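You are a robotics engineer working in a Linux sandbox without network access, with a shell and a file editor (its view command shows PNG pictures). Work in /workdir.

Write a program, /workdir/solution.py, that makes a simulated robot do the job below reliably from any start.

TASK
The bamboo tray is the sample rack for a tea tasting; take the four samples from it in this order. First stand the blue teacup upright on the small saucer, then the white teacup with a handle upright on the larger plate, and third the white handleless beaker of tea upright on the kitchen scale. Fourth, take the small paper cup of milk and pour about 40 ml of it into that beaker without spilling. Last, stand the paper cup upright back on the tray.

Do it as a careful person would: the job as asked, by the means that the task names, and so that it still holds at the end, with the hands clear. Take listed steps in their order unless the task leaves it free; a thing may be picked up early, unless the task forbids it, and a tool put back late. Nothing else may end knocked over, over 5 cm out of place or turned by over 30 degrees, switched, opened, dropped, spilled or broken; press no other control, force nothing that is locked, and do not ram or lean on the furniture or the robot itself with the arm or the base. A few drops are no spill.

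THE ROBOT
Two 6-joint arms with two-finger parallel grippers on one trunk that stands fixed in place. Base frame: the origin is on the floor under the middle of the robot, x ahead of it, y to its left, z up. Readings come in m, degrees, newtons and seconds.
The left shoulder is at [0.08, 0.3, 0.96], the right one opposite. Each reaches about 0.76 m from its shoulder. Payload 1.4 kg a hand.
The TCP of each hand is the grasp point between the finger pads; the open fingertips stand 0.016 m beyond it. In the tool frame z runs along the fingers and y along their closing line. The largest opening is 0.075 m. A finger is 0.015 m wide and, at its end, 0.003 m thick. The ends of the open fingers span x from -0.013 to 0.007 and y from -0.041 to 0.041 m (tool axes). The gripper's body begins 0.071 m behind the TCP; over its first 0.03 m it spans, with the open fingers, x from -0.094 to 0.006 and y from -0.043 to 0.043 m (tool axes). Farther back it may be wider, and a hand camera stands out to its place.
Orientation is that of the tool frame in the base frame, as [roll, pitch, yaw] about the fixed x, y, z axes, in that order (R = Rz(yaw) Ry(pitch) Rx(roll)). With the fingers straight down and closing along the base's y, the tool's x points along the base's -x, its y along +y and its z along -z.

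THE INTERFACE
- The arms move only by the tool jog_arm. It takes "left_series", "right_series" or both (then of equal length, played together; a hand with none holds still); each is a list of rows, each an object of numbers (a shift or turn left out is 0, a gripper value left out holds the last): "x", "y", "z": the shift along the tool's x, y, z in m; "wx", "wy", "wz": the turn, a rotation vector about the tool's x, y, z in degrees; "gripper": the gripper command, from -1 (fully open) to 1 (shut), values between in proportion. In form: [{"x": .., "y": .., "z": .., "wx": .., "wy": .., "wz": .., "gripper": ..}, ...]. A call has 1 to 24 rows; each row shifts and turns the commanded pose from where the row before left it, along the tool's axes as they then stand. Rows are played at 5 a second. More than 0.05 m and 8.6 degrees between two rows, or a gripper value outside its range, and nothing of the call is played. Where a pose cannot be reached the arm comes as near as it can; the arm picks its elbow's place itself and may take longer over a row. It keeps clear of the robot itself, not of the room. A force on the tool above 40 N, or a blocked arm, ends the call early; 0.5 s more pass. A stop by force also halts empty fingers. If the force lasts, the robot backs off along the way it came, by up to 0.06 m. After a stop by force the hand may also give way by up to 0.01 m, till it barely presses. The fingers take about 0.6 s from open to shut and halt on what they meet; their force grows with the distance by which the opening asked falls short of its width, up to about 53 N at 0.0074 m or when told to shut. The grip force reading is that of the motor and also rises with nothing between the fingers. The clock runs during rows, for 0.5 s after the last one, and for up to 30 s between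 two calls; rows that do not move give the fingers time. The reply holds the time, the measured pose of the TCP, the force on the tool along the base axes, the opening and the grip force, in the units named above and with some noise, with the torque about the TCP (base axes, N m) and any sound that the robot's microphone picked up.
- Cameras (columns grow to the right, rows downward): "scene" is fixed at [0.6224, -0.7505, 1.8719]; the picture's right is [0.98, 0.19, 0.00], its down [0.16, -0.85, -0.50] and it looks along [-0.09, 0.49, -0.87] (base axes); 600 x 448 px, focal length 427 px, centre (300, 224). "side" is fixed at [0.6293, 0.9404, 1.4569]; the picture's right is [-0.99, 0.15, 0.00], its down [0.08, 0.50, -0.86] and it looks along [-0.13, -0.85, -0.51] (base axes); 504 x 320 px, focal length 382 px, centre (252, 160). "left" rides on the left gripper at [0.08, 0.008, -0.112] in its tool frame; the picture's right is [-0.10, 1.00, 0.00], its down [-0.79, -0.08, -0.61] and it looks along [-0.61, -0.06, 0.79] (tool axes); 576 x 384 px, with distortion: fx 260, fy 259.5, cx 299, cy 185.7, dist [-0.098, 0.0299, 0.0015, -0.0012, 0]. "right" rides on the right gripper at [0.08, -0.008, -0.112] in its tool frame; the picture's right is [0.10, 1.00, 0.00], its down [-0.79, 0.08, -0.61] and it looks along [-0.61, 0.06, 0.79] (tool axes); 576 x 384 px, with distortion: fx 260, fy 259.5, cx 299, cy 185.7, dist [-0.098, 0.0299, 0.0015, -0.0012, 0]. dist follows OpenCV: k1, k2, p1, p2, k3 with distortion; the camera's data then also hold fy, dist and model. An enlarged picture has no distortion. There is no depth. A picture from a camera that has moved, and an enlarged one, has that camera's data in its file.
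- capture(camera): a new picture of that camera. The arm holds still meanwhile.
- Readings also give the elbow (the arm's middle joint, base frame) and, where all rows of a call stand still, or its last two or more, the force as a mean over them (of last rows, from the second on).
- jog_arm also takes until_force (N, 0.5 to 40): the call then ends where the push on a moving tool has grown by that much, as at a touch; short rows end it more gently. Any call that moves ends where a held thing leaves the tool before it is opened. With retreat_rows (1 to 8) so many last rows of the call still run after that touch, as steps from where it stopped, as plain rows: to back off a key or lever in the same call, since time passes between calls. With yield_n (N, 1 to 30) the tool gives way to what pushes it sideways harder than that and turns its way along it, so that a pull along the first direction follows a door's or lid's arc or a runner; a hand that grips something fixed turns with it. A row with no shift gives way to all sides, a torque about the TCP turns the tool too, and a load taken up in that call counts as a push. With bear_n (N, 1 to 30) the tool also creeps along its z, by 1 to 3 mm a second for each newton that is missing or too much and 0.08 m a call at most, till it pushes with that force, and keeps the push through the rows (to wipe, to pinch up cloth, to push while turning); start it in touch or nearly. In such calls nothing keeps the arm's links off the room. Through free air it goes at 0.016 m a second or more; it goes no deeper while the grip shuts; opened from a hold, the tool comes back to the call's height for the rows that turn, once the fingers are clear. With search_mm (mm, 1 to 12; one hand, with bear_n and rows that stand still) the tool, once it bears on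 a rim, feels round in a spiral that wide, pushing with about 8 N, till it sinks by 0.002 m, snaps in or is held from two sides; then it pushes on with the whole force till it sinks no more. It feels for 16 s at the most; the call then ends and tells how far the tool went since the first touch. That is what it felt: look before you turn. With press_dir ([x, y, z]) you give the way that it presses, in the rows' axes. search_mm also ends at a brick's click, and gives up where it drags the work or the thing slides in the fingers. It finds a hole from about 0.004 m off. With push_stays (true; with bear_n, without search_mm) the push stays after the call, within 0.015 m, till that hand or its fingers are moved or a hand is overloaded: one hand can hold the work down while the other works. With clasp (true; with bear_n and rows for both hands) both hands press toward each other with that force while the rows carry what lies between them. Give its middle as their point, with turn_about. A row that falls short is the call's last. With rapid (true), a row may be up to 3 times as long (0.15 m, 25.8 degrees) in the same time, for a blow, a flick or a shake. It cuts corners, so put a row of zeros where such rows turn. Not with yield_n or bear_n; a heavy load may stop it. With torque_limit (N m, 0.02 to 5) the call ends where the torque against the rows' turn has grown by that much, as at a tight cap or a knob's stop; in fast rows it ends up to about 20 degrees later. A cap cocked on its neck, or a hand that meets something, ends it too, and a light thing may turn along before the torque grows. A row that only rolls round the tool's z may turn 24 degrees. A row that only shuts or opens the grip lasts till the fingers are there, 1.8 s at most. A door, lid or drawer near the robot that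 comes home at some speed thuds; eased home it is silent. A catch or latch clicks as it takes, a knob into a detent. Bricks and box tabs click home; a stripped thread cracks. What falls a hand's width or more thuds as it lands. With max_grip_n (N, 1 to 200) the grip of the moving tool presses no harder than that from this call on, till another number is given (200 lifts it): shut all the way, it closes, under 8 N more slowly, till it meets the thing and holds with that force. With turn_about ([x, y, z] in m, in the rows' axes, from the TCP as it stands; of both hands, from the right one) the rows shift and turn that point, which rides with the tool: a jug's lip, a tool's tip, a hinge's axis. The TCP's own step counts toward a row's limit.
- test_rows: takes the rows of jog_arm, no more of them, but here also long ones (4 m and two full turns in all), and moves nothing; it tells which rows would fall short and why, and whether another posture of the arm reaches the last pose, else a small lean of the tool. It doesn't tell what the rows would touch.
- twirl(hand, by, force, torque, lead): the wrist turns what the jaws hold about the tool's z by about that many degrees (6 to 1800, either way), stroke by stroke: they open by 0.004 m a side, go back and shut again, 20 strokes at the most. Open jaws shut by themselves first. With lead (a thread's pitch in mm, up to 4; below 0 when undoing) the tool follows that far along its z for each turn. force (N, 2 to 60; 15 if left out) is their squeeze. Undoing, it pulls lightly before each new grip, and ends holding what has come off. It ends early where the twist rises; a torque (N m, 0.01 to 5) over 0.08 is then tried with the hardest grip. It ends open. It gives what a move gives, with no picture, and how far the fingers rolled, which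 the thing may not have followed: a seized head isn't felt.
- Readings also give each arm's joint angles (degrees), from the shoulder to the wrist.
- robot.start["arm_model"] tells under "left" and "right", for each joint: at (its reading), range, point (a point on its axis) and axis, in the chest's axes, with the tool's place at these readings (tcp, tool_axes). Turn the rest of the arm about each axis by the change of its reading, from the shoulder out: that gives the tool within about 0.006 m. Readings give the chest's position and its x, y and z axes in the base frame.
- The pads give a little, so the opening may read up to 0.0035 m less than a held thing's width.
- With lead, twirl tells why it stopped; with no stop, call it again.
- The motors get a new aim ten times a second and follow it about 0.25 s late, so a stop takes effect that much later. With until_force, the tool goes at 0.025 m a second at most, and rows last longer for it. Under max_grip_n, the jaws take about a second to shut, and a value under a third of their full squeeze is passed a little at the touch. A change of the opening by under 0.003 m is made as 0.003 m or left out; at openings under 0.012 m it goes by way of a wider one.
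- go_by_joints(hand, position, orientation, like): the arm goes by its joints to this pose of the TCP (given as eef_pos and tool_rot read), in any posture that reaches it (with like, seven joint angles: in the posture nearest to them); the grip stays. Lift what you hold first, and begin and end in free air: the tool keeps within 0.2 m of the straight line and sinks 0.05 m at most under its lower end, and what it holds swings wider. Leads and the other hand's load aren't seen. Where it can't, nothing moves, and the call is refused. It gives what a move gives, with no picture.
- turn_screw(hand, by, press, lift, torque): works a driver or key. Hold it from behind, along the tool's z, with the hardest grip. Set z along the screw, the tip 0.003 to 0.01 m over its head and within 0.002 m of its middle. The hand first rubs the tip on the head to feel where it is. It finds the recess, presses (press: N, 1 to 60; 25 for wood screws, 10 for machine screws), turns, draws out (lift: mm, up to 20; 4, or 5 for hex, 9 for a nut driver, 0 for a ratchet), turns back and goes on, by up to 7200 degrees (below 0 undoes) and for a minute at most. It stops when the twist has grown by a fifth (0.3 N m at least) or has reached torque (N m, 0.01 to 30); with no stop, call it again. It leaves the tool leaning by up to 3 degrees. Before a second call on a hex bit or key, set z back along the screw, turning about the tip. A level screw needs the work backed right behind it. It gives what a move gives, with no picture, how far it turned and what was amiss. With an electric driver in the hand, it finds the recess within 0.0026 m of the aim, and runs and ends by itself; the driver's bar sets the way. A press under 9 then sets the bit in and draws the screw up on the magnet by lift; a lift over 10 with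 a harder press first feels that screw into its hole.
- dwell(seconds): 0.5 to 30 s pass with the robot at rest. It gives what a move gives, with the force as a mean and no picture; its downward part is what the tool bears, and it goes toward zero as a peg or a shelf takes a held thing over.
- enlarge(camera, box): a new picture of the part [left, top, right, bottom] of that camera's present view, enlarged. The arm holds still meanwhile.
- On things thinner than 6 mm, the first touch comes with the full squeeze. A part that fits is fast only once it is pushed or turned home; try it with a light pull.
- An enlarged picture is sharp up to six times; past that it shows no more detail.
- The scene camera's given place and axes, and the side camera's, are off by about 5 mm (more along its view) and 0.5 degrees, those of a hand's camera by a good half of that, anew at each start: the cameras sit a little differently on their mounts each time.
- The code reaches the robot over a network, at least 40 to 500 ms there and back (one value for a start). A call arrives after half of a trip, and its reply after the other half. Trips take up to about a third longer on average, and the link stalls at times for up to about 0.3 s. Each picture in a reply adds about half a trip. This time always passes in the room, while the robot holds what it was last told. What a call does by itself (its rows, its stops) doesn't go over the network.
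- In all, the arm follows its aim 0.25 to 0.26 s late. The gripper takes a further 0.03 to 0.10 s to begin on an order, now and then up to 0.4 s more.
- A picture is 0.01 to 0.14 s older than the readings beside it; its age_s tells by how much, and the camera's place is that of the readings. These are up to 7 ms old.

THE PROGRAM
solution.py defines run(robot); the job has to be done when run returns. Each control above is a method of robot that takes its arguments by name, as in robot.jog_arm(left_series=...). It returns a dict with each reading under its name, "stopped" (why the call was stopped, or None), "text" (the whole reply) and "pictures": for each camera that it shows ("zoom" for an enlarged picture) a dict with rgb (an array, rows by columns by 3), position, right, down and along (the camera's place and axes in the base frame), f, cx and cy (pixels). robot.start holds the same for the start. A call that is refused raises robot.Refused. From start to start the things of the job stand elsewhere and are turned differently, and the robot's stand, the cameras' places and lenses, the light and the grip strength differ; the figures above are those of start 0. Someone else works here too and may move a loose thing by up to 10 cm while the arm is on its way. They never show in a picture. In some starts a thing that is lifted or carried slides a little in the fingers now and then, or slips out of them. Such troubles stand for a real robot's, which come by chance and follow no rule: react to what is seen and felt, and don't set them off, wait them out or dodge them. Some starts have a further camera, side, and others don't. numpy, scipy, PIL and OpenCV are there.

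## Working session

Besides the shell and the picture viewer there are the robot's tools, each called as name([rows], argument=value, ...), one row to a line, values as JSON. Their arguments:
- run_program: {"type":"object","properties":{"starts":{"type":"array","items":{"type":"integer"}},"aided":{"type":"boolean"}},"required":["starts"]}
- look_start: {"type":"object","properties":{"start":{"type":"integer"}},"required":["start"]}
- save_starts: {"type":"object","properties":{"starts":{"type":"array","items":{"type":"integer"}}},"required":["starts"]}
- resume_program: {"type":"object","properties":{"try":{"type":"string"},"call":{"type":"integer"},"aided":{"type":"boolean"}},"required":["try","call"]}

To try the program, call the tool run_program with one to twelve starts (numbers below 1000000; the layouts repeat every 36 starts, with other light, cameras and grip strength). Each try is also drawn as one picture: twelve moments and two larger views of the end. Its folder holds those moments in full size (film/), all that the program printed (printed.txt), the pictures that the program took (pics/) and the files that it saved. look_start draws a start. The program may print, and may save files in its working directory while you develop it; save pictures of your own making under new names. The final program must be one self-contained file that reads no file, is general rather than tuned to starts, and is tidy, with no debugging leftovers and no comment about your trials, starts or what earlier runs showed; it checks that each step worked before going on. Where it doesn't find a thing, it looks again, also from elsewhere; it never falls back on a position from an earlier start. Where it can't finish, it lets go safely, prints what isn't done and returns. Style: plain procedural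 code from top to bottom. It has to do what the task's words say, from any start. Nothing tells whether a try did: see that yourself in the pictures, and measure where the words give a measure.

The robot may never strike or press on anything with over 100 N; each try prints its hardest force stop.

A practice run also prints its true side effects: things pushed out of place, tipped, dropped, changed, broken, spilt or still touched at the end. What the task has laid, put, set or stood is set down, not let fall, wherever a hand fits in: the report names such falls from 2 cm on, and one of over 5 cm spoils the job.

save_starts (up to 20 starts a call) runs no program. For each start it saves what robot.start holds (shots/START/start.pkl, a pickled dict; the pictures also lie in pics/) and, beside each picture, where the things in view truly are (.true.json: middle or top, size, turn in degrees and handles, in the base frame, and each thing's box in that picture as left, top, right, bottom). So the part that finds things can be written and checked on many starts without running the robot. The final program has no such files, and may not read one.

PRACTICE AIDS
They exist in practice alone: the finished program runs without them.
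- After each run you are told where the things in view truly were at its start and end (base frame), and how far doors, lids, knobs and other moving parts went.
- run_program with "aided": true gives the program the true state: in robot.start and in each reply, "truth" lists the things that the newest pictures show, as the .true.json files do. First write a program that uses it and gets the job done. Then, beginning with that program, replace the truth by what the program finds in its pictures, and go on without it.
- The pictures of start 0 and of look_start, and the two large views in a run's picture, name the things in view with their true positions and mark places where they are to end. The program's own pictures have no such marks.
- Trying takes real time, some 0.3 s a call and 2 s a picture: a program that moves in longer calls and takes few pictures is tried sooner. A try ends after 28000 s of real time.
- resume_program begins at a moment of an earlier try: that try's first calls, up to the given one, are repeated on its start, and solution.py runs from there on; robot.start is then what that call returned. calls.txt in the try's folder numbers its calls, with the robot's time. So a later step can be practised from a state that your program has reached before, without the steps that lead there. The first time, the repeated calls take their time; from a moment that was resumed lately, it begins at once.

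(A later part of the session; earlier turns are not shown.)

```bash
cd /workdir && cat p4_arm.py
```

```text
# ---------------------------------------------------------------- moving

def read_pose(arm):
    reading, side = arm['reading'], arm['side']
    return frame(reading[side + '_eef_pos'],
                 Rotation.from_euler('xyz', reading[side + '_tool_rot'], degrees=True).as_matrix())


def pose(arm):
    """Where the hand truly is: its reading, put right by what its camera has seen."""
    T = read_pose(arm)
    return frame(origin(T) + arm['shift'], axes(T) @ arm['lean'])


def width(arm):
    return arm['reading'][arm['side'] + '_width']


def holding(arm):
    return arm['load'] is not None and width(arm) > arm['shut'] + .0004


def pressing(arm):
    """How far the hand stands above its command, as it does when something bears it."""
    return read_pose(arm)[2, 3] - arm['command'][2, 3]


def hindered(arm):
    """Whether something bears the hand or holds it back more than its own softness accounts for."""
    return pressing(arm) > .016 or apart(read_pose(arm), arm['command']) > .022


def check_slide(arm):
    """Ask for a new grip if the cup has slid or turned far in the fingers."""
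    sunk = pinch_of(arm['hold'])[2, 3] - pinch_of(arm['first_hold'])[2, 3]
    if sunk > .008 or angle_between(arm['first_hold'], arm['hold']) > 14:
        arm['first_hold'] = arm['hold']
        raise RuntimeError(f"the {arm['load']} has slid in the fingers")


def uncalibrated():
    return {'shift': np.array([.002, 0, -.005]), 'lean': spin_about('y', 2.)}


def new_arm(robot, side):
    arm = {'side': side, 'base': np.array([.06, .3 if side == 'left' else -.3, .96]), 'reading': robot.start,
           **uncalibrated(), 'mount': np.zeros(3), 'trim': nominal_trim(None),
           'load': None, 'hold': None, 'gap': CARRY_GAP, 'doubts': {},
           'cameras': np.array([robot.start['pictures'][camera]['position'] for camera in fixed_cameras(robot)])}
    arm['command'] = read_pose(arm)
    return arm


def retrim(arm, shift, turn=(0, 0, 0)):
    here = origin(read_pose(arm))
    swing = spin_about('z', heading_of(here - arm['base']))
    arm['trim'] = arm['trim'] + np.array([shift / (radius_of(arm, here) / .6) ** 2, turn]) @ swing


def play(robot, arm, commands):
    """Run the arm through these commands, drawn in to its reach; anything that ends the move early is raised."""
    beyond = np.maximum(.002 - joint_room(arm, commands), 0)
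    if beyond[-1] > .018:
        raise RuntimeError(f"the {arm['side']} arm can't reach so far")
    commands, rows = shifted(commands, -1.25 * beyond.clip(0, .018)[:, None] * outward(arm, origin(commands))), []
    for step in np.linalg.inv([arm['command'], *commands[:-1]]) @ commands:
        values = np.append(origin(step), np.degrees(turn_of(axes(step))))
        rows.append(dict(zip(('x', 'y', 'z', 'wx', 'wy', 'wz'), values.tolist())))
    reply = arm['reading'] = robot.jog_arm(**{arm['side'] + '_series': rows})
    arm['command'] = commands[-1]
    if reply['stopped'] or 'out of reach' in reply['text']:
        arm['command'] = aim(arm, pose(arm), arm['trim'] * holding(arm))
        raise RuntimeError(f"the {arm['side']} arm stopped short: {reply['stopped'] or 'out of reach'}")


def move(robot, arm, T, speed=.06, within=None):
    """Glide to a pose; with within, trim the command until the hand rests that close to it."""
    for tries in range(6):
        A, B = arm['command'], aim(arm, T, arm['trim'])
        rows = max(5 * np.linalg.norm(origin(B) - origin(A)) / speed, angle_between(A, B) / min(60 * speed, 4.5))
        count = min(int(rows) + 1, 24)
        play(robot, arm, glide(arm, A, B, (1 - np.cos(np.pi * np.arange(1, count + 1) / count)) / 2))
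        T = shifted(T, origin(arm['command']) - origin(B))
        miss = origin(T) - origin(pose(arm))
        if within is None or np.linalg.norm(miss / within) < 1 or tries == 5 or hindered(arm):
            return
        if np.linalg.norm(miss) > .05:
            raise RuntimeError(f"the {arm['side']} arm is held back")
        retrim(arm, .9 * miss, .5 * turn_of(axes(T) @ axes(pose(arm)).T))


def travel(robot, arm, things, T):
    """Take the empty hand to a pose by a way that is clear of the things."""
    cost, route = plan_route(arm, things, pose(arm), T)
    if np.isinf(cost):
        raise RuntimeError(f"the {arm['side']} arm has no clear way")
    move(robot, arm, route[0], .1)
    for first in range(1, len(route), 24):
        play(robot, arm, aim(arm, route[first:first + 24], arm['trim']))
    move(robot, arm, T, .1)


def grip(robot, arm, opening, force=200):
    rows = [{'gripper': 1 - 2 * opening / .075}, {}, {}]
    arm['reading'] = robot.jog_arm(**{arm['side'] + '_series': rows}, max_grip_n=force)


def park(robot, arm, things):
    """Draw the hand in and swing it aside, out of the cameras' view of the counter."""
    arm['trim'] = nominal_trim(None)
    travel(robot, arm, things, drawn_in(arm, 30 * np.sign(arm['base'][1]), .14, 35))


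# ---------------------------------------------------------------- looking

def arm_bodies(arm):
    """An arm and what it holds, as convex clouds of points."""
    tool, ball = pose(arm), np.vstack([circle(8), .6 * circle(8) + .8 * UP, .6 * circle(8) - .8 * UP])
    centres = apply(tool, HAND[:, :3])
    bodies = [centre + 1.2 * radius * ball for centre, radius in zip(centres, HAND[:, 3])]
    chain = np.array([arm['base'], arm['reading'][arm['side'] + '_elbow'], centres[16]])
    bodies += [np.vstack([a + .068 * ball, b + .068 * ball]) for a, b in zip(chain, chain[1:])]
    return bodies + (cup_bodies({arm['load']: tool @ arm['hold']}) if arm['load'] else [])


def finger_bodies(arm):
    finger = np.array([[.007, 0, .016], [.007, .003, .016], [-.008, 0, .016], [-.06, 0, -.05], [.007, 0, -.07],
                       [.007, .026, -.07], [.007, .014, -.022]]) + [0, width(arm) / 2, 0]
    return [apply(pose(arm), finger * [1, side, 1]) for side in (-1, 1)]


def as_true(arm, pic):
    """A hand camera's picture with the place and the axes that the camera truly has."""
    read, true = read_pose(arm), pose(arm)
    turned = {axis: axes(true) @ axes(read).T @ pic[axis] for axis in ('right', 'down', 'along')}
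    return dict(pic, **turned, position=origin(true) + axes(true) @ (eye_of(pic, read) + arm['mount']))


def hand_picture(robot, arm):
    pic = as_true(arm, robot.capture(camera=arm['side'])['pictures'][arm['side']])
    return masked(prepared(pic), finger_bodies(arm))


def fixed_cameras(robot):
    return [camera for camera in ('scene', 'side') if camera in robot.start['pictures']]


def fixed_picture(robot, arms, camera):
    pic = prepared(robot.capture(camera=camera)['pictures'][camera])
    return masked(pic, [body for arm in arms for body in arm_bodies(arm)])


def enlarged(robot, pic, camera, point, size):
    """A new picture of what lies within size of a point in a camera's view."""
    h, w = pic['rgb'].shape[:2]
    half = np.array([w / h, 1]) * np.clip(size * pic['f'] / np.linalg.norm(point - pic['position']), h / 12, h / 2)
    middle = np.clip(project(pic, point), half, [w, h] - half)
    return robot.enlarge(camera=camera, box=[*(middle - half).tolist(), *(middle + half).tolist()])['pictures']['zoom']


def calibrate_mount(robot, arm):
    """Find where the hand's camera sits, from the open fingertips seen against the wall."""
    pic, tool = hand_picture(robot, arm), pose(arm)
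    tips = np.array([[.007, -.039, .016], [.007, .039, .016]])
    found = []
    for x, y in project(pic, apply(tool, tips)).round().astype(int):
        window = pic['rgb'][y - 16:y + 24, x - 18:x + 18].max(2).astype(np.float32)
        window = cv2.GaussianBlur(cv2.resize(window, None, fx=4, fy=4, interpolation=cv2.INTER_CUBIC), (0, 0), 2)
        dark = window < .4 * np.percentile(window, 5) + .6 * np.percentile(window, 60)
        labels = cv2.connectedComponents(dark.astype(np.uint8))[1]
        rows, columns = np.nonzero(labels == np.bincount(labels[-1], dark[-1]).argmax())
        found.append([x - 18.375 + columns[rows < rows.min() + 8].mean() / 4, y - 16.5 + rows.min() / 4])
    across = [np.eye(3) - np.outer(ray, ray) for ray in rays(pic, found) @ axes(tool)]
    error = np.linalg.solve(sum(across), across[0] @ tips[0] + across[1] @ tips[1]) - eye_of(pic, tool)
    if np.linalg.norm(error) < .012:
        arm['mount'] = arm['mount'] + error


def wake(robot, arm):
    """Raise a hand from where it starts, calibrate its camera and its fingers, and park it."""
    move(robot, arm, shifted(pose(arm), max(.99 - pose(arm)[2, 3], 0) * UP), .12)
    grip(robot, arm, .075)
    move(robot, arm, drawn_in(arm, 0, .2, 18), .12)
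    calibrate_mount(robot, arm)
    grip(robot, arm, 0)
    arm['shut'] = width(arm)
    grip(robot, arm, .04)
    park(robot, arm, {})


def survey(robot, arms, things, needed):
    """Update all things from the scene camera; look from elsewhere for the needed ones, and give those not found."""
    lost = THINGS
    for camera in ['scene'] + fixed_cameras(robot):
        pic = fixed_picture(robot, arms, camera)
        lost = recognise(pic, things, lost) if camera == 'scene' else recognise(pic, dict(things), lost, False)
        lost = [name for name in lost if name in needed]
        if not lost:
            return lost
    for arm, heading in [(arm, heading) for heading in (-10, 25) for arm in arms]:
        move(robot, arm, drawn_in(arm, heading * np.sign(arm['base'][1]), .22, 55), .12)
        lost = recognise(hand_picture(robot, arm), things, lost)
        park(robot, arm, things)
        if not lost:
            break
    return lost


def convincing(agreement, seen):
    """Whether a fitted outline can be believed; the less of it is in view, the better that has to agree."""
    return agreement > np.interp(seen, [.14, .15, .3], [1, .9, .6])


def in_place(pic, things, name):
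    """Whether the scene camera shows a thing where it was: True, False, or None if that place is hidden."""
    before, pic = things[name], pic if name in CUPS else masked(pic, cup_bodies(things))
    merit, T = locate(pic, things, name, before)
    if merit:
        return bool(apart(T, before) < .012)
    T, agreement, seen = refine(pic, name, before, before, np.array([.004, .004, .002, 0, 0, .01]))
    if convincing(agreement, seen) and apart(T, before) < .012:
        return True
    return False if seen > .6 else None


def sight(pic, name, T, pivot, slack, tilts):
    """The pose of a thing near T in a hand camera's picture, or None; a rim's two edges are easily mistaken."""
    spread, fits = np.array([slack, slack, slack, *np.radians(tilts), 0]), []
    for rise in slack * np.array([0, -1, 1, -2, 2]):
        guess, score = search(pic, name, shifted(T, rise * UP), pivot, spread * [1, 1, .33, 1, 1, 1])
        guess, agreement, seen = refine(pic, name, guess, pivot, np.minimum(spread, [.005] * 3 + [.03] * 3))
        change = np.linalg.inv(pivot) @ guess @ np.linalg.inv(T) @ pivot
        oddness = ((np.append(origin(change), turn_of(axes(change)))[:5] / spread[:5]) ** 2).sum()
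        fits.append(((agreement + score / 2 - .01 * oddness) * convincing(agreement, seen), guess))
    merit, T = max(fits, key=lambda fit: fit[0])
    return T if merit > .7 else None


def spot(robot, arm, things, name, slack, tilt=.5):
    """The pose in which the hand's camera sees a standing thing near its place, or None."""
    pic = hand_picture(robot, arm)
    if arm['load']:
        pic = masked(pic, cup_bodies({arm['load']: pose(arm) @ arm['hold']}))
    for lean in (tilt, 4 * tilt):
        T = sight(pic, name, things[name], shifted(things[name], .03 * UP), slack, (lean, lean))
        if T is not None:
            break
    return T


def align(robot, arm, things, name, slack, tilt=.5):
    """Put the arm's idea of its own pose right by how its camera sees a standing thing."""
    T, tool = spot(robot, arm, things, name, slack, tilt), pose(arm)
    if T is None:
        return False
    if tilt_of(np.linalg.inv(things[name]) @ T) > 6:  # more than the arm is ever off: the thing stands on an edge
        things[name] = T
    level = spin(np.cross(T[:3, 2], things[name][:3, 2]))
    arm['lean'] = axes(read_pose(arm)).T @ level @ axes(tool)
    arm['shift'] = arm['shift'] + origin(things[name]) - origin(tool) - level @ (origin(T) - origin(tool))
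    return True


def make_sure(robot, arms, arm, things, name):
    """Check on arrival that a thing hasn't been moved; a doubt that a survey has proved wrong isn't raised again."""
    there = in_place(fixed_picture(robot, arms, 'scene'), things, name)
    if there is None:
        there = spot(robot, arm, things, name, .012, 2) is not None
    if not there and not (name in arm['doubts'] and apart(arm['doubts'][name], things[name]) < .008):
        arm['doubts'][name], arm['gap'] = things[name], HAND_GAP
        raise RuntimeError(f'the {name} may have been moved')


def check_hold(robot, arm):
    """See how the cup hangs in the fingers now, first as before, then slid down; if neither shows, carry it higher."""
    if not holding(arm):
        raise RuntimeError(f"the {arm['load']} is not in the fingers")
    pic, tool = hand_picture(robot, arm), pose(arm)
    pivot = tool @ frame(R=axes(pinch_of(arm['hold'])).T)
    for sunk, slack, tilts in ((0, .0015, (2.5, 1.5)), (.01, .005, (10, 8))):
        T = sight(pic, arm['load'], tool @ arm['hold'] @ frame(-sunk * UP), pivot, slack, tilts)
        if T is not None:
            arm['hold'] = np.linalg.inv(tool) @ T
            return
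    arm['gap'] = HAND_GAP
```

```bash
cd /workdir && cat p3_plan.py
```

```text
# ---------------------------------------------------------------- planning

# The hand as spheres (x, y, z, radius) in the tool's frame: fingers, body and wrist, the camera on its rod.
FINGER = np.array([[.002, .022, .010, .007], [-.002, .024, -.005, .011], [-.008, .026, -.025, .016],
                   [-.012, .028, -.050, .020], [-.045, .028, -.055, .020], [-.075, .025, -.075, .025],
                   [-.015, .025, -.085, .025]])
HAND = np.vstack([FINGER, FINGER * [1, -1, 1, 1],
                  [[-.044, 0, -.100, .045], [-.044, 0, -.166, .040], [-.044, 0, -.240, .040],
                   [.020, 0, -.124, .008], [.050, 0, -.124, .008], [.087, 0, -.124, .019]]])
# For each cup: how far the fingertips may reach into it, how far its weight pulls the arm down, and by how many
# degrees it sags in the pinch.
DIP = {'blue teacup': .022, 'white teacup': .022, 'beaker': .028, 'paper cup': .027}
SAG = {'blue teacup': .030, 'white teacup': .030, 'beaker': .036, 'paper cup': .014}
HANG = {'blue teacup': 7, 'white teacup': 7, 'beaker': 2.5, 'paper cup': 6}
CARRY_HEIGHT = COUNTER + .028
CARRY_GAP, HAND_GAP = .009, .028
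POURING_REACH = .6


def outward(arm, points):
    return unit((points - arm['base']) * [1, 1, 0])


def radius_of(arm, points):
    return np.linalg.norm((points - arm['base'])[..., :2], axis=-1)


def nominal_trim(name):
    """What has to be added to a command to bear a cup: a shift and a turn, along the arm, to its left and up."""
    return SAG.get(name, 0) * np.array([[.15, 0, 1], [0, -2.6, 0]])


def aim(arm, tools, trim):
    """The commands that bring the soft arm to these poses; the trim swings with the arm and grows with its reach."""
    swing = spin_about('z', heading_of(origin(tools) - arm['base']))
    shift = swing @ trim[0] * (radius_of(arm, origin(tools))[..., None] / .6) ** 2
    return frame(origin(tools) - arm['shift'] + shift, spin(swing @ trim[1]) @ axes(tools) @ arm['lean'].T)


def joint_room(arm, tools):
    """How far the arm is from its nearest limit at these poses; a degree counts as a millimetre."""
    wrist = origin(tools) + axes(tools) @ [-.044, 0, -.1663]
    out = outward(arm, wrist)
    along, left = tools[..., :3, 2], np.cross(UP, out)
    sideways = (along * left).sum(-1)
    hand = np.arctan2(along[..., 2], (along * out).sum(-1))
    u = radius_of(arm, wrist) - .02 - .074 * np.cos(hand)
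    v = wrist[..., 2] - arm['base'][2] - .074 * np.sin(hand)
    span = np.hypot(u, v)
    upper = np.arctan2(v, u) + np.arccos(np.clip((.264 ** 2 + span ** 2 - .2523 ** 2) / (.528 * span), -1, 1))
    fore = np.arctan2(v - .264 * np.sin(upper), u - .264 * np.cos(upper))
    roll = np.arccos(np.clip((tools[..., :3, 0] * unit(np.cross(left, along))).sum(-1), -1, 1))
    angles = np.degrees([np.pi / 2 - upper, upper - fore + .24, fore - hand - .24, np.arcsin(sideways), roll])
    limits = np.reshape([80, 170, 85, 85, 115], (5,) + (1,) * span.ndim)
    return np.minimum(.513 - span, (limits - np.abs(angles)).min(0) / 1000)


def solids(name):
    """A thing as upright rounded boxes: x, y, half length, half width, rounding and height in its own frame."""
    if name == 'tray':
        a, b, _, h = SLAB[name]
        rims = [(s * (a - .008), 0, 0, b - .008, .008, h) for s in (-1, 1)]
        rims += [(0, s * (b - .008), a - .008, 0, .008, h) for s in (-1, 1)]
        return rims + [(0, 0, a, b, 0, SEAT[name][0])]
    if name == 'scale':
        a, b, _, h = SLAB[name]
        tare_button = (.055, -.087, 0, 0, .012, h + .016)
        return [(0, 0, a, b, 0, h + .001), tare_button]
    return [(0, 0, 0, 0, *PROFILE[name][-1])] + [(.055, 0, 0, 0, .014, .057)] * ('teacup' in name)


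def distances(things, points):
    """For each solid of the things: how far these points are beside it, and how far above it."""
    for name, T in things.items():
        local = np.moveaxis((points - origin(T)) @ axes(T), -1, 0)
        for x, y, a, b, r, h in solids(name):
            beside = np.hypot(np.maximum(np.abs(local[0] - x) - a, 0), np.maximum(np.abs(local[1] - y) - b, 0)) - r
            yield np.maximum(beside, 0), local[2] - h


def clearance(things, centres, radii=0):
    """The least gap between spheres and the things."""
    gap = np.ones(centres.shape[:-1])
    for beside, above in distances(things, centres):
        gap = np.minimum(gap, np.hypot(beside, np.maximum(above, 0)))
    return (gap - radii).min(-1)


def crowding(gap):
    return np.where(gap > .002, 3 * np.maximum(1 - gap / .025, 0) ** 2, np.inf)


def risk(arm, things, tools, load=None):
    """0 for poses well within reach and clear of everything, growing towards the limits, infinite past them."""
    room = joint_room(arm, aim(arm, tools, arm['trim'] if load == arm['load'] else nominal_trim(load)))
    centres = apply(tools, HAND[:, :3])
    above = np.maximum(centres[..., 2] - COUNTER, FRONT_EDGE - centres[..., 0]) - HAND[:, 3]
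    gap = np.minimum(clearance(things, centres, HAND[:, 3]), above.min(-1))
    return np.where(room > -.008, np.maximum(1 - room / .025, 0) ** 2 - 600 * room.clip(-1, 0) + crowding(gap), np.inf)


def carrying_risk(arm, things, tools):
    """The same with the held cup, which has to keep off the other cups and should stay low and over the counter."""
    cups = tools @ arm['hold']
    cost = crowding(clearance(without(things, *FLATS), apply(cups, cup_points(arm['load']))))
    nearest = min(T[0, 3] for T in things.values())
    cost += 10 * (cups[..., 2, 3] - COUNTER) + 30 * np.maximum(nearest - .01 - cups[..., 0, 3], 0)
    return cost + risk(arm, things, tools, arm['load'])


def headroom(arm, things, tools):
    """How far these poses could sink before the hand or its cup came down on the counter or on a thing close by."""
    centres, radii = apply(tools, HAND[:, :3]), 1.3 * HAND[:, 3]
    if arm['load']:
        points = apply(tools @ arm['hold'], cup_points(arm['load']))
        centres, radii = np.concatenate([centres, points], -2), np.pad(radii, (0, points.shape[-2]))
    height = centres[..., 2] - COUNTER
    for beside, above in distances(things, centres):
        height = np.minimum(height, above + np.maximum(beside - radii - .02, 0))
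    return (height - radii).min(-1)


def skimming(arm, things, tools):
    """These poses at the height where the held cup just clears the things."""
    return shifted(tools, (arm['gap'] - headroom(arm, things, tools))[..., None] * UP)


def pinch(name, side, pitch):
    """The tool's pose on a cup's left (1) or right (-1) rim, in a frame at the cup's foot with x ahead."""
    (r, h), t = PROFILE[name][-1], np.radians(pitch)
    depth = min(.65 * r * np.tan(t) - .007 / np.cos(t), DIP[name] - .016 * np.sin(t) - .007 * np.cos(t))
    return frame([0, side * (r - .003), h - depth], tool_axes(0, pitch))


def pinch_of(hold):
    """The same for a cup that hangs in the fingers."""
    tool = np.linalg.inv(hold)
    return frame(R=spin_about('z', -heading_of(tool[:3, 2]))) @ tool


def drawn_in(arm, heading, height, pitch, radius=.27):
    """The tool's pose at a height over the arm's base, pointing away from it."""
    out = spin_about('z', heading)[..., 0]
    return frame(arm['base'] + (radius * out.T).T + np.multiply.outer(height, UP), tool_axes(heading, pitch))


def over_rim(tools):
    return shifted(tools, .045 * UP - .02 * unit(tools[..., :3, 2] * [1, 1, 0]))


def plan_pick(arm, things, name, hand):
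    """The cost and the tool's pose of the best heading for this pinch."""
    cup, others = things[name], without(things, name)
    turn = np.arange(-45, 46, 5.)
    lean = spin(np.cross(UP, cup[:3, 2]))
    tools = frame(origin(cup), lean @ spin_about('z', heading_of(origin(cup) - arm['base']) + turn)) @ hand
    cost = risk(arm, others, tools) + risk(arm, things, over_rim(tools)) / 2 + (turn / 40) ** 2
    cost += risk(arm, others, shifted(tools, .025 * UP), name)
    if 'teacup' in name:
        handle = apply(cup, HANDLE[:3])
        gap = np.linalg.norm(apply(tools, HAND[:, :3])[:, :, None] - handle, axis=-1) - HAND[:, 3, None]
        cost += 10 * np.maximum(1 - gap.min((1, 2)) / .035, 0) ** 2
    return cost.min(), tools[cost.argmin()]


def seat_of(things, goal):
    """Where a cup's foot belongs on a goal; on the scale that is the middle of the part beyond the display."""
    return origin(things[goal]) + axes(things[goal]) @ [0, .018 * (goal == 'scale'), SEAT[goal][0]]


def hiding(things, feet, eyes):
    """From 0 to 1, how nearly the beaker, with its foot at each place, hides the scale's display from each eye."""
    corners = apply(things['scale'], DISPLAY)
    lines = corners + np.arange(0, .2, .01)[:, None, None] * unit(eyes[:, None, None] - corners)
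    gap = clearance({'beaker': frame()}, lines.reshape(len(eyes), -1, 3) - feet[..., None, None, :])
    return np.maximum(1 - gap / .015, 0)


def seats_on(arm, things, goal):
    """Places for a cup's foot on a goal, and their costs; on the scale it must suit the pouring and the reading."""
    spread = np.vstack([0 * UP, circle(8) / 2, circle(12)])
    seats, cost = seat_of(things, goal) + .7 * SEAT[goal][1] * spread, .7 * (spread ** 2).sum(1)
    if goal == 'scale':
        cost += 60 * np.maximum(radius_of(arm, seats) - POURING_REACH, 0)
        cost += 3 * hiding(things, seats, arm['cameras']).mean(1)
    return seats, cost


def spare_seats(arm, things):
    """Places on the tray with room for the held cup, and their costs, which grow with the way there."""
    x, y, z = grid(np.linspace(-.1, .1, 9), np.linspace(-.08, .08, 7), SEAT['tray'][0])
    seats = apply(things['tray'], np.column_stack([x, y, z]))
    cost = crowding(clearance(without(things, *FLATS), seats[:, None], .06))
    return seats, cost + 15 * apart(frame(seats), pose(arm) @ arm['hold'])


def plan_put(arm, things, name, hand, seats, costs):
    """The cost and the tool's pose of the best way to stand the cup on one of these seats."""
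    others = without(things, name)
    seat, turn, lean = grid(np.arange(len(seats)), np.arange(-48, 49, 8.), [-3., 0., 3.])
    R = spin_about('z', heading_of(seats[seat] - arm['base']) + turn) @ spin_about('y', lean)
    tools = frame(seats[seat], R) @ hand
    cost = risk(arm, others, tools) + risk(arm, others, shifted(tools, .022 * UP), name)
    cost += risk(arm, others, over_rim(tools)) / 2 + costs[seat] + (turn / 50) ** 2 + (lean / 4) ** 2
    return cost.min(), tools[cost.argmin()]


def pouring(beaker, hand, heading, twist, tilt):
    """The tool's pose with the paper cup tipped away from the fingers; its lip comes over the beaker as it tips.

    A twist about the cup's own axis leaves the cup as it is, but lowers the wrist and so lengthens the reach.
    """
    (r, h), (beaker_r, beaker_h) = PROFILE['paper cup'][-1], PROFILE['beaker'][-1]
    side, wall = np.sign(hand[1, 3]), np.radians(np.minimum(tilt, 80) + 6.5)
    height = np.interp(tilt, [55, 75], [.042, .028])
    beside = np.maximum(.014, beaker_r - (height * np.sin(wall) - .018) / np.cos(wall))
    lip = frame(np.stack([0 * beside, side * beside, beaker_h + height], -1), spin_about('x', side * tilt))
    cup = frame([0, side * r, -h], spin_about('z', side * twist))
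    return frame(origin(beaker), spin_about('z', heading)) @ lip @ cup @ hand


def hides_display(arm, things, tools, hand):
    """Whether at these poses the hand or the cups hide the scale's display from every fixed camera."""
    cup = apply(np.linalg.inv(hand), np.outer([.02, .05, .08], UP))
    spheres = np.vstack([HAND, np.column_stack([cup, [.03, .035, .04]]), [-.044, 0, -.3, .05]])
    display, hidden = apply(things['scale'], DISPLAY).mean(0), np.ones(tools.shape[:-2], bool)
    for sight in unit(arm['cameras'] - display)[hiding(things, origin(things['beaker']), arm['cameras']) < 1]:
        gap = np.linalg.norm(np.cross(apply(tools, spheres[:, :3]) - display, sight), axis=-1) - spheres[:, 3]
        hidden &= gap.min(-1) < .015
    return hidden


def plan_pour(arm, things, hand):
    """The cost, and the heading and the twist, of the best way to pour."""
    turn, twist = grid(np.arange(-48, 49, 6.), [0., 6., 12.])
    heading = heading_of(origin(things['beaker']) - arm['base']) + turn
    tools = pouring(things['beaker'], hand, heading[:, None], twist[:, None], np.arange(0, 91, 15.))
    cost = 6 * risk(arm, without(things, 'paper cup'), tools, 'paper cup').max(1) + (turn / 50) ** 2 + (twist / 9) ** 2
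    cost += 2 * hides_display(arm, things, tools[:, 3:6], hand).mean(1)
    return cost.min(), (heading[cost.argmin()], twist[cost.argmin()])


def plan_lookouts(arm, things):
    """A few poses, the best first, from which the empty hand's camera looks down on the scale's display."""
    display = apply(things['scale'], DISPLAY).mean(0)
    turn, radius, height, pitch = grid(np.arange(-30, 31, 10.), np.arange(.27, .56, .04), [.14, .2, .26, .32],
                                       np.arange(35, 90, 8.))
    tools = drawn_in(arm, heading_of(display - arm['base']) + turn, height, pitch, radius)
    eyes = origin(tools) + axes(tools) @ HAND[-1, :3]
    x, y, z = np.einsum('ni,nij->jn', display - eyes, axes(tools))
    cost = risk(arm, things, tools) + 10 * hiding(things, origin(things['beaker']), eyes)
    cost += ((x / z + .25) / .1) ** 2 + (y / z / .6) ** 2 + 2 * (x * x + y * y + z * z) / (eyes - display)[:, 2]
    lookouts = []
    while len(lookouts) < 3 and np.isfinite(cost.min()):
        lookouts.append(tools[cost.argmin()])
        cost[apart(tools, lookouts[-1]) < .06] = np.inf
    return lookouts


def plan_pinch(arm, things, name, goal, pour):
    """The cost and the tool's pose of the best pinch that also serves for what follows."""
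    plans = []
    for side, pitch in zip(*grid([1, -1], np.arange(20, 47, 2))):
        hand = pinch(name, side, pitch)
        cost, tool = plan_pick(arm, things, name, hand)
        if np.isfinite(cost):
            cost += plan_put(arm, things, name, hand, *seats_on(arm, things, goal))[0]
            cost += plan_pour(arm, things, hand)[0] if pour else 0
        cost += ((46 - pitch) / 16) ** 2 + (max(30 - pitch, 0) / 3) ** 2 * (name == 'paper cup')
        plans.append((cost + (3 * (side > 0) if pour else .3 * (side < 0)), tool))
    return min(plans, key=lambda plan: plan[0])


def glide(arm, A, B, parts):
    """Poses at these parts of the way from A to B, swinging about the arm's base."""
    swing = heading_of(origin(B) - arm['base']) - heading_of(origin(A) - arm['base'])
    swung = frame(arm['base'], spin_about('z', np.append(parts, -1) * swing)) @ frame(-arm['base'])
    B = swung[-1] @ B
    parts = np.reshape(parts, (-1, 1))
    R = axes(A) @ spin(parts * turn_of(axes(A).T @ axes(B)))
    return swung[:-1] @ frame(origin(A) + parts * (origin(B) - origin(A)), R)


def plan_route(arm, things, A, B):
    """The cost and the poses of the best arc from A to B, between the cups if that can be done and else over them."""
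    parts = np.linspace(0, 1, 121)
    direct, plans = glide(arm, A, B, parts), []
    taller = {name: shifted(T, .015 * (name in CUPS) * UP) for name, T in things.items()}
    if not arm['load']:
        heights = origin(direct)[:, 2]
        direct = shifted(direct, np.outer((heights.max() - heights) * np.minimum(2 * np.sin(np.pi * parts), 1), UP))
    for bulge, skew in [(0, 1), *zip(*grid([.06, .03, -.03, -.06, -.12], [.6, 1, 1.8]))]:
        line = shifted(direct, bulge * np.sin(np.pi * parts ** skew)[:, None] * outward(arm, origin(direct)))
        steps = np.linalg.norm(np.diff(origin(line), axis=0, prepend=[origin(A)]) * [1, 1, not arm['load']], axis=1)
        way = np.cumsum(np.hypot(steps, angle_between(A, B) / 200 / len(parts)))
        line = line[np.abs(way - np.linspace(0, way[-1], int(way[-1] / .022) + 2)[:, None]).argmin(1)]
        for below in (without(things, *CUPS) if arm['load'] else {}, taller):
            if arm['load']:
                route = skimming(arm, below, line)
                risks = carrying_risk(arm, things, route)
            else:
                route = shifted(line, np.maximum(HAND_GAP - headroom(arm, below, line), 0)[:, None] * UP)
                risks = risk(arm, things, route)
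            risks = (risks + 30 * np.maximum(route[:, 0, 3] - max(A[0, 3], B[0, 3]), 0))[1:]
            length = np.linalg.norm(np.diff(origin(np.array([A, *route, B])), axis=0), axis=1).sum()
            plans.append((length + 6 * way[-1] * risks.mean() + risks.max() / 2, route))
    return min(plans, key=lambda plan: plan[0])
```

```bash
cd /workdir && cat p2_vision.py p2b_display.py
```

```text
# ---------------------------------------------------------------- pictures

DISPLAY = np.array([[-.031, -.074, .018], [.031, -.074, .018], [.031, -.098, .018], [-.031, -.098, .018]])
RANDOM = np.random.default_rng(0)


def project(pic, points):
    seen = (points - pic['position']) @ np.column_stack([pic['right'], pic['down'], pic['along']])
    x, y = np.moveaxis(seen[..., :2] / np.maximum(seen[..., 2:], .01), -1, 0)
    if 'dist' in pic:
        k1, k2, p1, p2 = pic['dist'][:4]
        r = np.minimum(x * x + y * y, 4)
        g = 1 + k1 * r + k2 * r * r
        x, y = x * g + 2 * p1 * x * y + p2 * (r + 2 * x * x), y * g + p1 * (r + 2 * y * y) + 2 * p2 * x * y
    return np.stack([pic['cx'] - .5 + pic['f'] * x, pic['cy'] - .5 + pic.get('fy', pic['f']) * y], -1)


def rays(pic, pixels):
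    K = np.array([[pic['f'], 0, pic['cx'] - .5], [0, pic.get('fy', pic['f']), pic['cy'] - .5], [0, 0, 1]])
    x = cv2.undistortPoints(np.array(pixels, float).reshape(-1, 1, 2), K,
                            np.array(pic.get('dist', np.zeros(5)), float)).reshape(-1, 2)
    return unit(pic['along'] + x[:, :1] * pic['right'] + x[:, 1:] * pic['down'])


def sample(image, pixels):
    return map_coordinates(image, [pixels[..., 1], pixels[..., 0]], order=1, mode='nearest')


def prepared(pic):
    """Add a picture's brightness and hues, with its whitest part taken as white, and a mask of what is in view."""
    rgb = cv2.GaussianBlur(pic['rgb'].astype(np.float32), (0, 0), .7) + 12
    pale = rgb[::2, ::2].min(2)
    white = rgb[::2, ::2][pale >= np.percentile(pale, 97)].mean(0)
    r, g, b = np.moveaxis(rgb / white, -1, 0)
    clear = np.zeros(r.shape, bool)
    clear[3:-3, 3:-3] = True
    features = np.dstack([.7 * np.log((r + g + b) / 3), np.log(r / b), 1.5 * np.log(r / g)])
    return dict(pic, features=features, clear=clear)


def masked(pic, bodies):
    """The picture without what these convex bodies hide."""
    hidden = np.zeros(pic['clear'].shape, np.uint8)
    for body in bodies:
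        if ((body - pic['position']) @ pic['along']).min() > .01:
            cv2.fillConvexPoly(hidden, cv2.convexHull(project(pic, body).round().astype(np.int32)), 1)
    return dict(pic, clear=pic['clear'] & (cv2.dilate(hidden, np.ones((7, 7), np.uint8)) == 0))


def cup_points(name):
    """Points all over a cup, in its own frame."""
    radii, heights = np.transpose(PROFILE[name])
    rings = [circle(12) * np.interp(h, heights, radii) + h * UP for h in np.linspace(0, heights[-1], 5)]
    return np.vstack(rings + [HANDLE] * ('teacup' in name))


def cells(pic, pixels):
    h, w = pic['clear'].shape
    return (pixels[..., 1] + .5).clip(0, h - 1).astype(int), (pixels[..., 0] + .5).clip(0, w - 1).astype(int)


def colour_map(pic, name):
    """How well each pixel's colour suits a thing, from 0 to 1."""
    light, warm, red = np.moveaxis(pic['features'] / [.7, 1, 1.5], -1, 0)
    grey = np.interp(warm, [-.45, -.25, .24, .38], [0, 1, 1, 0])
    if name == 'blue teacup':
        suits = np.interp(warm, [-.45, -.2], [1, 0])
    elif name == 'tray':
        wood = np.clip(np.median(np.append(red[warm > .25], .23)), .16, .24)
        suits = np.interp(warm, [.1, .22], [0, 1]) * np.interp(red - wood, [-.085, -.025], [1, 0])
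    elif name == 'scale':
        suits = grey * np.interp(light, [-1.1, -.6], [1, .5])
    else:
        suits = grey * np.interp(light, [-1.2, -.8], [0, 1])
    return np.where(pic['clear'], suits, .4)


def edge_map(pic, blur):
    """The products of each pixel's gradients: xx, xy and yy."""
    smooth = cv2.GaussianBlur(pic['features'], (0, 0), blur)
    gx, gy = (cv2.Sobel(smooth, -1, *d, scale=blur * .4) for d in ((1, 0), (0, 1)))
    return [cv2.transform(product, np.ones((1, 3))) for product in (gx * gx, gx * gy, gy * gy)]


def slab_outline(name):
    a, b, r, h = SLAB[name]
    points, tangents = [], []
    for normal in circle(4):
        tangent, half = np.cross(UP, normal), np.array([a, b, 0])
        points += [normal * half + t * tangent * (half - r) + (h - .002) * UP for t in np.linspace(-.95, .95, 10)]
        tangents += [tangent] * 10
    if name == 'scale':
        for p, q, count in zip(DISPLAY, np.roll(DISPLAY, -1, 0), (4, 2, 4, 2)):
            points += [p + (q - p) * (i + .5) / count for i in range(count)]
            tangents += [unit(q - p)] * count
    return np.array(points), np.array(tangents)


def outline(name, eye):
    """Points and tangents of the edges that a thing shows to an eye, in the thing's own frame."""
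    if name in SLAB:
        return slab_outline(name)
    profile = np.array(PROFILE[name])
    facing, distance = np.arctan2(eye[1], eye[0]), np.hypot(eye[0], eye[1])
    r, h = profile[-1]
    near, low = np.linspace(-1.2, 1.2, 14), np.linspace(-1, 1, 9)
    if name not in CUPS:
        rings = [(r, h, np.linspace(0, 2 * np.pi, 48, endpoint=False))]
    else:
        steep = np.arctan2(eye[2] - profile[:, 1], distance * np.cos(low)[:, None] - profile[:, 0])
        rings = [(*profile[steep.argmax(1)].T, low)]
        rings.append((r - .0025 * np.clip(5 * (eye[2] - h) / distance, 0, 1), h, near))
        if eye[2] > h:
            rings.append((r, h, np.linspace(1.45, 2 * np.pi - 1.45, 24)))
    points, tangents = [], []
    for r, h, angles in rings:
        c, s = np.cos(facing + angles), np.sin(facing + angles)
        points.append(np.column_stack([r * c, r * s, h + 0 * c]))
        tangents.append(np.column_stack([-s, c, 0 * c]))
    for (r0, h0), (r1, h1) in zip(profile, profile[1:]):
        slope = (r1 - r0) / (h1 - h0)
        graze = (r0 + slope * (eye[2] - h0)) / distance
        if h1 < .01 or h1 - h0 < .004 or abs(graze) > .9:
            continue
        count = max(1, int((h1 - h0) / .005))
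        t = (np.arange(count)[:, None] + .5) / count
        for angle in facing + np.array([-1, 1]) * np.arccos(graze):
            out = np.array([np.cos(angle), np.sin(angle), 0])
            points.append((r0 + t * (r1 - r0)) * out + (h0 + t * (h1 - h0)) * UP)
            tangents.append(np.tile(slope * out + UP, (count, 1)))
    return np.vstack(points), np.vstack(tangents)


def surface(name, eye):
    """Points where a thing shows its own colour to an eye, and points round a flat thing where it doesn't."""
    if name in SLAB:
        a, b, _, h = SLAB[name]
        square = circle(12) / np.abs(circle(12)).max(1, keepdims=True)
        inside, outside = ([a - .028, b - .04, 0], .025) if name == 'scale' else ([a - .01, b - .01, 0], .012)
        return square * inside + h * UP, square * [a + outside, b + outside, 0] + h / 2 * UP
    radii, heights = np.transpose(PROFILE[name])
    if name not in CUPS:
        return circle(12) * .75 * radii[-1] + .7 * heights[-1] * UP, circle(12) * (radii[-1] + .025)
    angles, parts = grid(heading_of(eye) + np.linspace(-54, 54, 4), [.45, .6, .75, .9])
    out = spin_about('z', angles)[:, :, 0]
    return out * np.interp(parts * heights[-1], heights, radii)[:, None] + parts[:, None] * heights[-1] * UP, None


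def eye_of(pic, T):
    return (pic['position'] - origin(T)) @ axes(T)


def drawn(pic, T, points, tangents):
    """An outline's pixels and its normals in a picture."""
    pixels = project(pic, apply(T, points))
    step = project(pic, apply(T, points + 1e-4 * tangents)) - pixels + 1e-9
    return pixels, unit(step[..., ::-1] * [1, -1])


def edge_strength(pic, edges, pixels, normals):
    """How clearly an edge with these normals runs through these pixels, from 0 to 1."""
    at, (c, s) = cells(pic, pixels), np.moveaxis(normals, -1, 0)
    xx, xy, yy = (product[at] for product in edges)
    across = c * c * xx + 2 * c * s * xy + s * s * yy
    edge = np.maximum(np.sqrt(np.abs(across)) - np.sqrt(np.abs(xx + yy - across)), 0)
    return np.where(pic['clear'][at], edge / (edge + .12), .3)


def match(pic, name, poses, colours, edges):
    """How well the picture shows a thing at each of these poses, by its colour and its outline."""
    eyes = np.einsum('ni,nij->nj', pic['position'] - origin(poses), axes(poses))
    eye = np.median([np.hypot(eyes[:, 0], eyes[:, 1]), 0 * eyes[:, 1], eyes[:, 2]], axis=1)
    if name not in SLAB:
        poses = poses @ frame(R=spin_about('z', heading_of(eyes)))
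    inside, outside = surface(name, eye)
    weight = .8 if name == 'tray' else .5
    score = weight * colours[cells(pic, project(pic, apply(poses, inside)))].mean(-1)
    likely = score >= (.3 if name == 'blue teacup' else .6) * score.max()
    if outside is not None:
        score[likely] -= (weight - .2) * colours[cells(pic, project(pic, apply(poses[likely], outside)))].mean(-1)
    score[likely] += edge_strength(pic, edges, *drawn(pic, poses[likely], *outline(name, eye))).mean(-1)
    return score


def nudged(T, pivot, steps):
    """Poses that differ from T by these shifts and turns, which are given in the frame pivot."""
    return pivot @ frame(steps[:, :3], spin(steps[:, 3:])) @ np.linalg.inv(pivot) @ T


def search(pic, name, T, pivot, spread):
    """The pose near T that the picture shows best, by ever narrower sampling, and its score."""
    colours, tries = colour_map(pic, name), RANDOM.normal(size=(2400, 6))
    size = np.max(spread[:3]) * pic['f'] / np.linalg.norm(origin(T) - pic['position'])
    for part in (.4, .2, .1, .05):
        poses = nudged(T, pivot, tries * spread)
        score = match(pic, name, poses, colours, edge_map(pic, np.clip(size * part / 2, 1.2, 5)))
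        score -= .005 * (tries ** 2 * (spread > 0)).sum(1)
        tries = np.repeat(tries[np.argsort(-score)[:30]], 30, axis=0) + part * RANDOM.normal(size=(900, 6))
    return poses[score.argmax()], score.max()


def refine(pic, name, T0, pivot, spread):
    """Fit the outline to the edges; gives the pose, the part of the edges that agree and the part in view."""
    T, v = T0, np.zeros(6)
    for reach in (5, 4, 3, 3):
        points, tangents = outline(name, eye_of(pic, T))
        pixels, normals = drawn(pic, T, points, tangents)
        s = np.arange(-reach - 1, reach + 1.1, .5)
        across = pixels[:, None] + s[:, None] * normals[:, None]
        strip = np.dstack([sample(pic['features'][..., i], across) for i in range(3)])
        rise = np.linalg.norm(strip[:, 4:] - strip[:, :-4], axis=2)
        i = (rise / (rise + .3) * np.exp(-.6 * (s[2:-2] / reach) ** 2))[:, 1:-1].argmax(1) + 1
        a, b, c = (rise[np.arange(len(i)), i + k] for k in (-1, 0, 1))
        offset = s[i + 2] + .5 * np.clip((a - c) / (2 * np.minimum(a - 2 * b + c, -1e-6)), -1, 1)
        edges, seen = pixels + offset[:, None] * normals, pic['clear'][cells(pic, pixels)]
        weight = seen * np.clip((b - .02) / .08, 0, 1)
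        for _ in range(4):
            poses = nudged(T0, pivot, (v + 1e-3 * np.eye(7, 6, -1)) * spread)
            errors = ((project(pic, apply(poses, points)) - edges) * normals).sum(-1)
            T, error, J = poses[0], errors[0], (errors[1:] - errors[0]) / 1e-3
            w = weight / (1 + (error / (.25 * reach)) ** 2) / 2
            v = v - np.linalg.solve((J * w) @ J.T + np.eye(6), J @ (w * error) + v)
    tolerance = max(1.3, .001 * pic['f'] / np.linalg.norm(origin(T) - pic['position']))
    agreeing = (np.abs(error) < tolerance) & (weight > .3)
    return T, agreeing.sum() / max(seen.sum(), 1), seen.mean()


def lies_on(things, goal, position, margin=0):
    local = (position - origin(things[goal])) @ axes(things[goal])
    if goal in SLAB:
        return np.all(np.abs(local[:2]) < np.array(SLAB[goal][:2]) - margin)
    return np.hypot(*local[:2]) < PROFILE[goal][-1][0] - margin


def standing(pic, things, name, T):
    """Slide a pose along the line of sight until the thing stands on whatever lies under it."""
    top = (SLAB.get(name) or PROFILE[name][-1])[-1]
    sight = origin(T) + top * UP - pic['position']
    for goal, (seat, _) in SEAT.items():
        seated = shifted(T, sight * (COUNTER + seat - T[2, 3]) / sight[2])
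        if name in CUPS and goal in things and lies_on(things, goal, origin(seated)):
            return seated
    return shifted(T, sight * (COUNTER - T[2, 3]) / sight[2])


def details(pic, name, poses):
    """From 0 to 1, how well a cup shows a pale inner wall and its drink, or the scale a green display."""
    if name in CUPS:
        r, h = PROFILE[name][-1]
        away = r * unit((origin(poses) - pic['position']) * [1, 1, 0])
        at = cells(pic, project(pic, origin(poses) + h * UP + np.multiply.outer([.7, -.2, -.45, -.7], away)))
        light, warm, _ = np.moveaxis(pic['features'][at], -1, 0)
        darker = light[0] - light[1:].min(0)
        drink = {'beaker': darker > .1, 'paper cup': darker < .42}.get(name, darker > .32)
        return np.where(pic['clear'][at].all(0), (light[0] > -.75) * (np.abs(warm[0]) < .25) * (.8 + .2 * drink), .9)
    if name == 'scale':
        points = .75 * DISPLAY + .25 * np.roll(DISPLAY, 2, 0)
        red = [pic['features'][cells(pic, project(pic, apply(poses, points * [1, end, 1])))][..., 2] for end in (1, -1)]
        return np.interp(np.median(red[1] - red[0], axis=-1), [-.05, .05], [.6, 1])
    return np.ones(poses.shape[:-2])


def locate(pic, things, name, T):
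    """The merit and the pose of a standing thing near T; the merit is 0 if the picture doesn't show it there."""
    spread = np.array([.008, .008, .001, 0, 0, .06 * (name in SLAB)])
    T, score = search(pic, name, T, T, spread)
    T, agreement, seen = refine(pic, name, T, T, spread + [0, 0, .008, 0, 0, 0])
    merit = score + agreement - .9 - .4 * seen
    return max(merit, 0) * (agreement > .5 and seen > .35), standing(pic, things, name, T)


def find(pic, known, name, expected):
    """Search the counter for a thing, clear of the known ones and first of all near where it is expected."""
    step, turns = (.016, 20) if name in SLAB else (.005, 1)
    x, y, turn = grid(np.arange(.33, .9, step), np.arange(-.65, .7, step), np.arange(turns) * 180 / turns)
    poses = frame(np.column_stack([x, y, 0 * x + COUNTER + .006 * (name in CUPS)]), spin_about('z', turn))
    for other, T in known.items():
        if (other in CUPS) == (name in CUPS):
            poses = poses[apart(poses, T) > (.06 if name in CUPS else .13)]
    score = match(pic, name, poses, colour_map(pic, name), edge_map(pic, np.clip(step * pic['f'] / 2.5, 1.2, 3)))
    if name in CUPS:
        score *= details(pic, name, poses)
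    if expected is not None:
        score -= .3 * (apart(poses, expected) > .15)
    fits = []
    for _ in range(4):
        best = poses[score.argmax()]
        score[apart(poses, best) < .04] = -1
        for turn in {'scale': (0, 180), 'tray': (0, 90)}.get(name, (0,)):
            merit, T = locate(pic, known, name, best @ frame(R=spin_about('z', turn)))
            fits.append((merit + details(pic, name, T) - 1, T))
    return max(fits, key=lambda fit: fit[0])


def cup_bodies(things):
    return [apply(T, cup_points(name)[:60]) for name, T in things.items() if name in CUPS]


def without(things, *names):
    return {name: T for name, T in things.items() if name not in names}


def turned_to_handle(pic, things, name):
    """A teacup's pose with its x axis towards the handle."""
    T, pic = things[name], masked(pic, cup_bodies(without(things, name)))
    turned = T @ frame(R=spin_about('z', np.arange(0, 360, 3)))
    pixels, normals = drawn(pic, turned, HANDLE, np.gradient(HANDLE, axis=0))
    half = .0045 * pic['f'] / np.linalg.norm(origin(T) - pic['position'])
    edges, at = edge_map(pic, max(.8, half / 4)), cells(pic, pixels)
    sides = np.minimum(*(edge_strength(pic, edges, pixels + side * half * normals, normals) for side in (-1, 1)))
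    score = colour_map(pic, name)[at] * (sides + .15) - .18
    behind = turned[:, :2, 0] @ (pic['position'] - origin(T))[:2] < 0
    hidden = ~masked(pic, cup_bodies({name: T}))['clear'][at] & behind[:, None]
    return turned[np.where(hidden, 0, score).sum(1).argmax()]


def recognise(pic, things, names, elsewhere=True):
    """Update these things from a picture, each where it last stood or else elsewhere; gives those not seen."""
    lost = []
    for name in names:
        view = pic if name in CUPS else masked(pic, cup_bodies(things))
        merit, T = locate(view, things, name, things[name]) if name in things else (0, None)
        if merit:
            things[name] = T
        else:
            lost.append(name)
    for name in lost * elsewhere:
        known = without(things, *lost)
        expected = things.get(name, things.get('tray') if name in CUPS else None)
        merit, T = find(masked(pic, cup_bodies(known)), known, name, expected)
        if merit > .3:
            things[name] = T
            lost.remove(name)
    for name in set(names) - set(lost):
        things[name] = standing(pic, things, name, things[name])
    return lost



# ---------------------------------------------------------------- the scale's display

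# The display's digits, at one character to the millimetre.
FONT = (
    '  .+###+       +##.     .+###+.    .+###+.       .###   +#######+    +###+.  .#########.  .+###+.    .+###+   ',
    '  #######    .####.    .#######.  +#######.      ####   +#######+   +######. .#########. .#######.  .######+  ',
    ' +##. .##.  +##+##.    ###. .###  ###. .##+     +####   +##        .##+ .##+  ......+##  ###   ###  ###. .##+ ',
    ' ##+   +##  ++..##.    +#+   +## .++.   ##+    .##+##   +#+        +##   ...       .##.  ##+   +## .##+   +## ',
    ' ##+   +##  .  .##.          +##        ##+    +#..##   +#+ ...    ##+             +#+   ###   +## .##.   +## ',
    '.##+   .##.    .##.         .##+     ..+##.   .#+ .##   ###+###+  .##.+##+.       .##.   .##+.+##. .##+   +##.',
    '.##+   .##.    .##.        .###     .###+     ##. .##   ########+ .########+      ##+     .#####.   ###. .###.',
    '.##+   .##.    .##.       +###.      ####+.  +#+  .##   +++.  +##..###. .###     +##.    .##+++##.  .########.',
    ' ##+   .##.    .##.      +##+.         .##+ .#+   .##         .##..##+   .##.    ##+     ##+   +##.  .###+.##.',
    ' ##+   +##     .##.     +##+            +##.+##########       .##+ ##+   .##.   .##.    .##+   .##.       +## ',
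    ' +##   +##     .##.    .##+      +##.   +##.+##########.++.   .##. +##   .##.   +##.    .##+   .##. ...   +## ',
    ' .##+..##+     .##.    ###...... .###...###       .##.  ###...###  .##+ .###    ###      ###   +##. +##. +##+ ',
    '  +######   +########+.#########. +#######+       .##.  .#######.   +######.    ##+      .###+###+  .######+  ',
    '   +###+    +++#++#+#+.++++++++#.  .+###+.        .##.   .+###+.     .###+.     +++       .+###+.    .+###+   ',
)


def digits_near(pic, T, reach):
    """The likeliest place of three digits in T's plane, within reach of it, and each one's scores for 0 to 9."""
    ink = np.pad([[' .+#'.index(mark) for mark in row] for row in FONT], ((2, 2), (0, 0))).astype(np.float32)
    glyphs = np.hsplit(cv2.resize(-ink, None, fx=2, fy=2), 10)
    x, y = np.meshgrid(np.arange(-reach - .017, reach + .017, .0005), np.arange(reach + .01, -reach - .01, -.0005))
    points = apply(T, np.dstack([x, y, 0 * x]))
    green = cv2.GaussianBlur(pic['rgb'][..., 1].astype(np.float32), (0, 0), 1)
    flat = sample(green, project(pic, points)) + RANDOM.standard_normal(x.shape, np.float32)  # never quite blank
    scores = np.array([cv2.dilate(cv2.matchTemplate(flat, glyph, cv2.TM_CCOEFF_NORMED), np.ones((3, 5)))
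                       for glyph in glyphs])
    places = np.array([scores[..., :-44], scores[..., 22:-22], scores[..., 44:]])
    row, column = np.unravel_index(places.max(1).sum(0).argmax(), places.shape[2:])
    return points[row + 18, column + 33], places[..., row, column]


def read_display(pic, scale):
    """The three digits on the display in an enlarged picture, as a number; None unless all of them are clear."""
    middle = apply(scale, DISPLAY).mean(0)
    for reach, turns, sizes in ((.08, [-5., 0., 5.], [1]), (.014, np.arange(-9, 10, 3.), [.86, .93, 1, 1.07, 1.15])):
        fits = [digits_near(pic, frame(pic['position'] + size * (middle - pic['position']),
                                       axes(scale) @ spin_about('z', turn)), reach)
                for turn in turns for size in sizes]
        middle, scores = max(fits, key=lambda fit: fit[1].max(1).sum())
    second, best = np.sort(scores, axis=1)[:, -2:].T
    return int(scores.argmax(1) @ [100, 10, 1]) if best.min() > .8 and (best - second).min() > .03 else None
```

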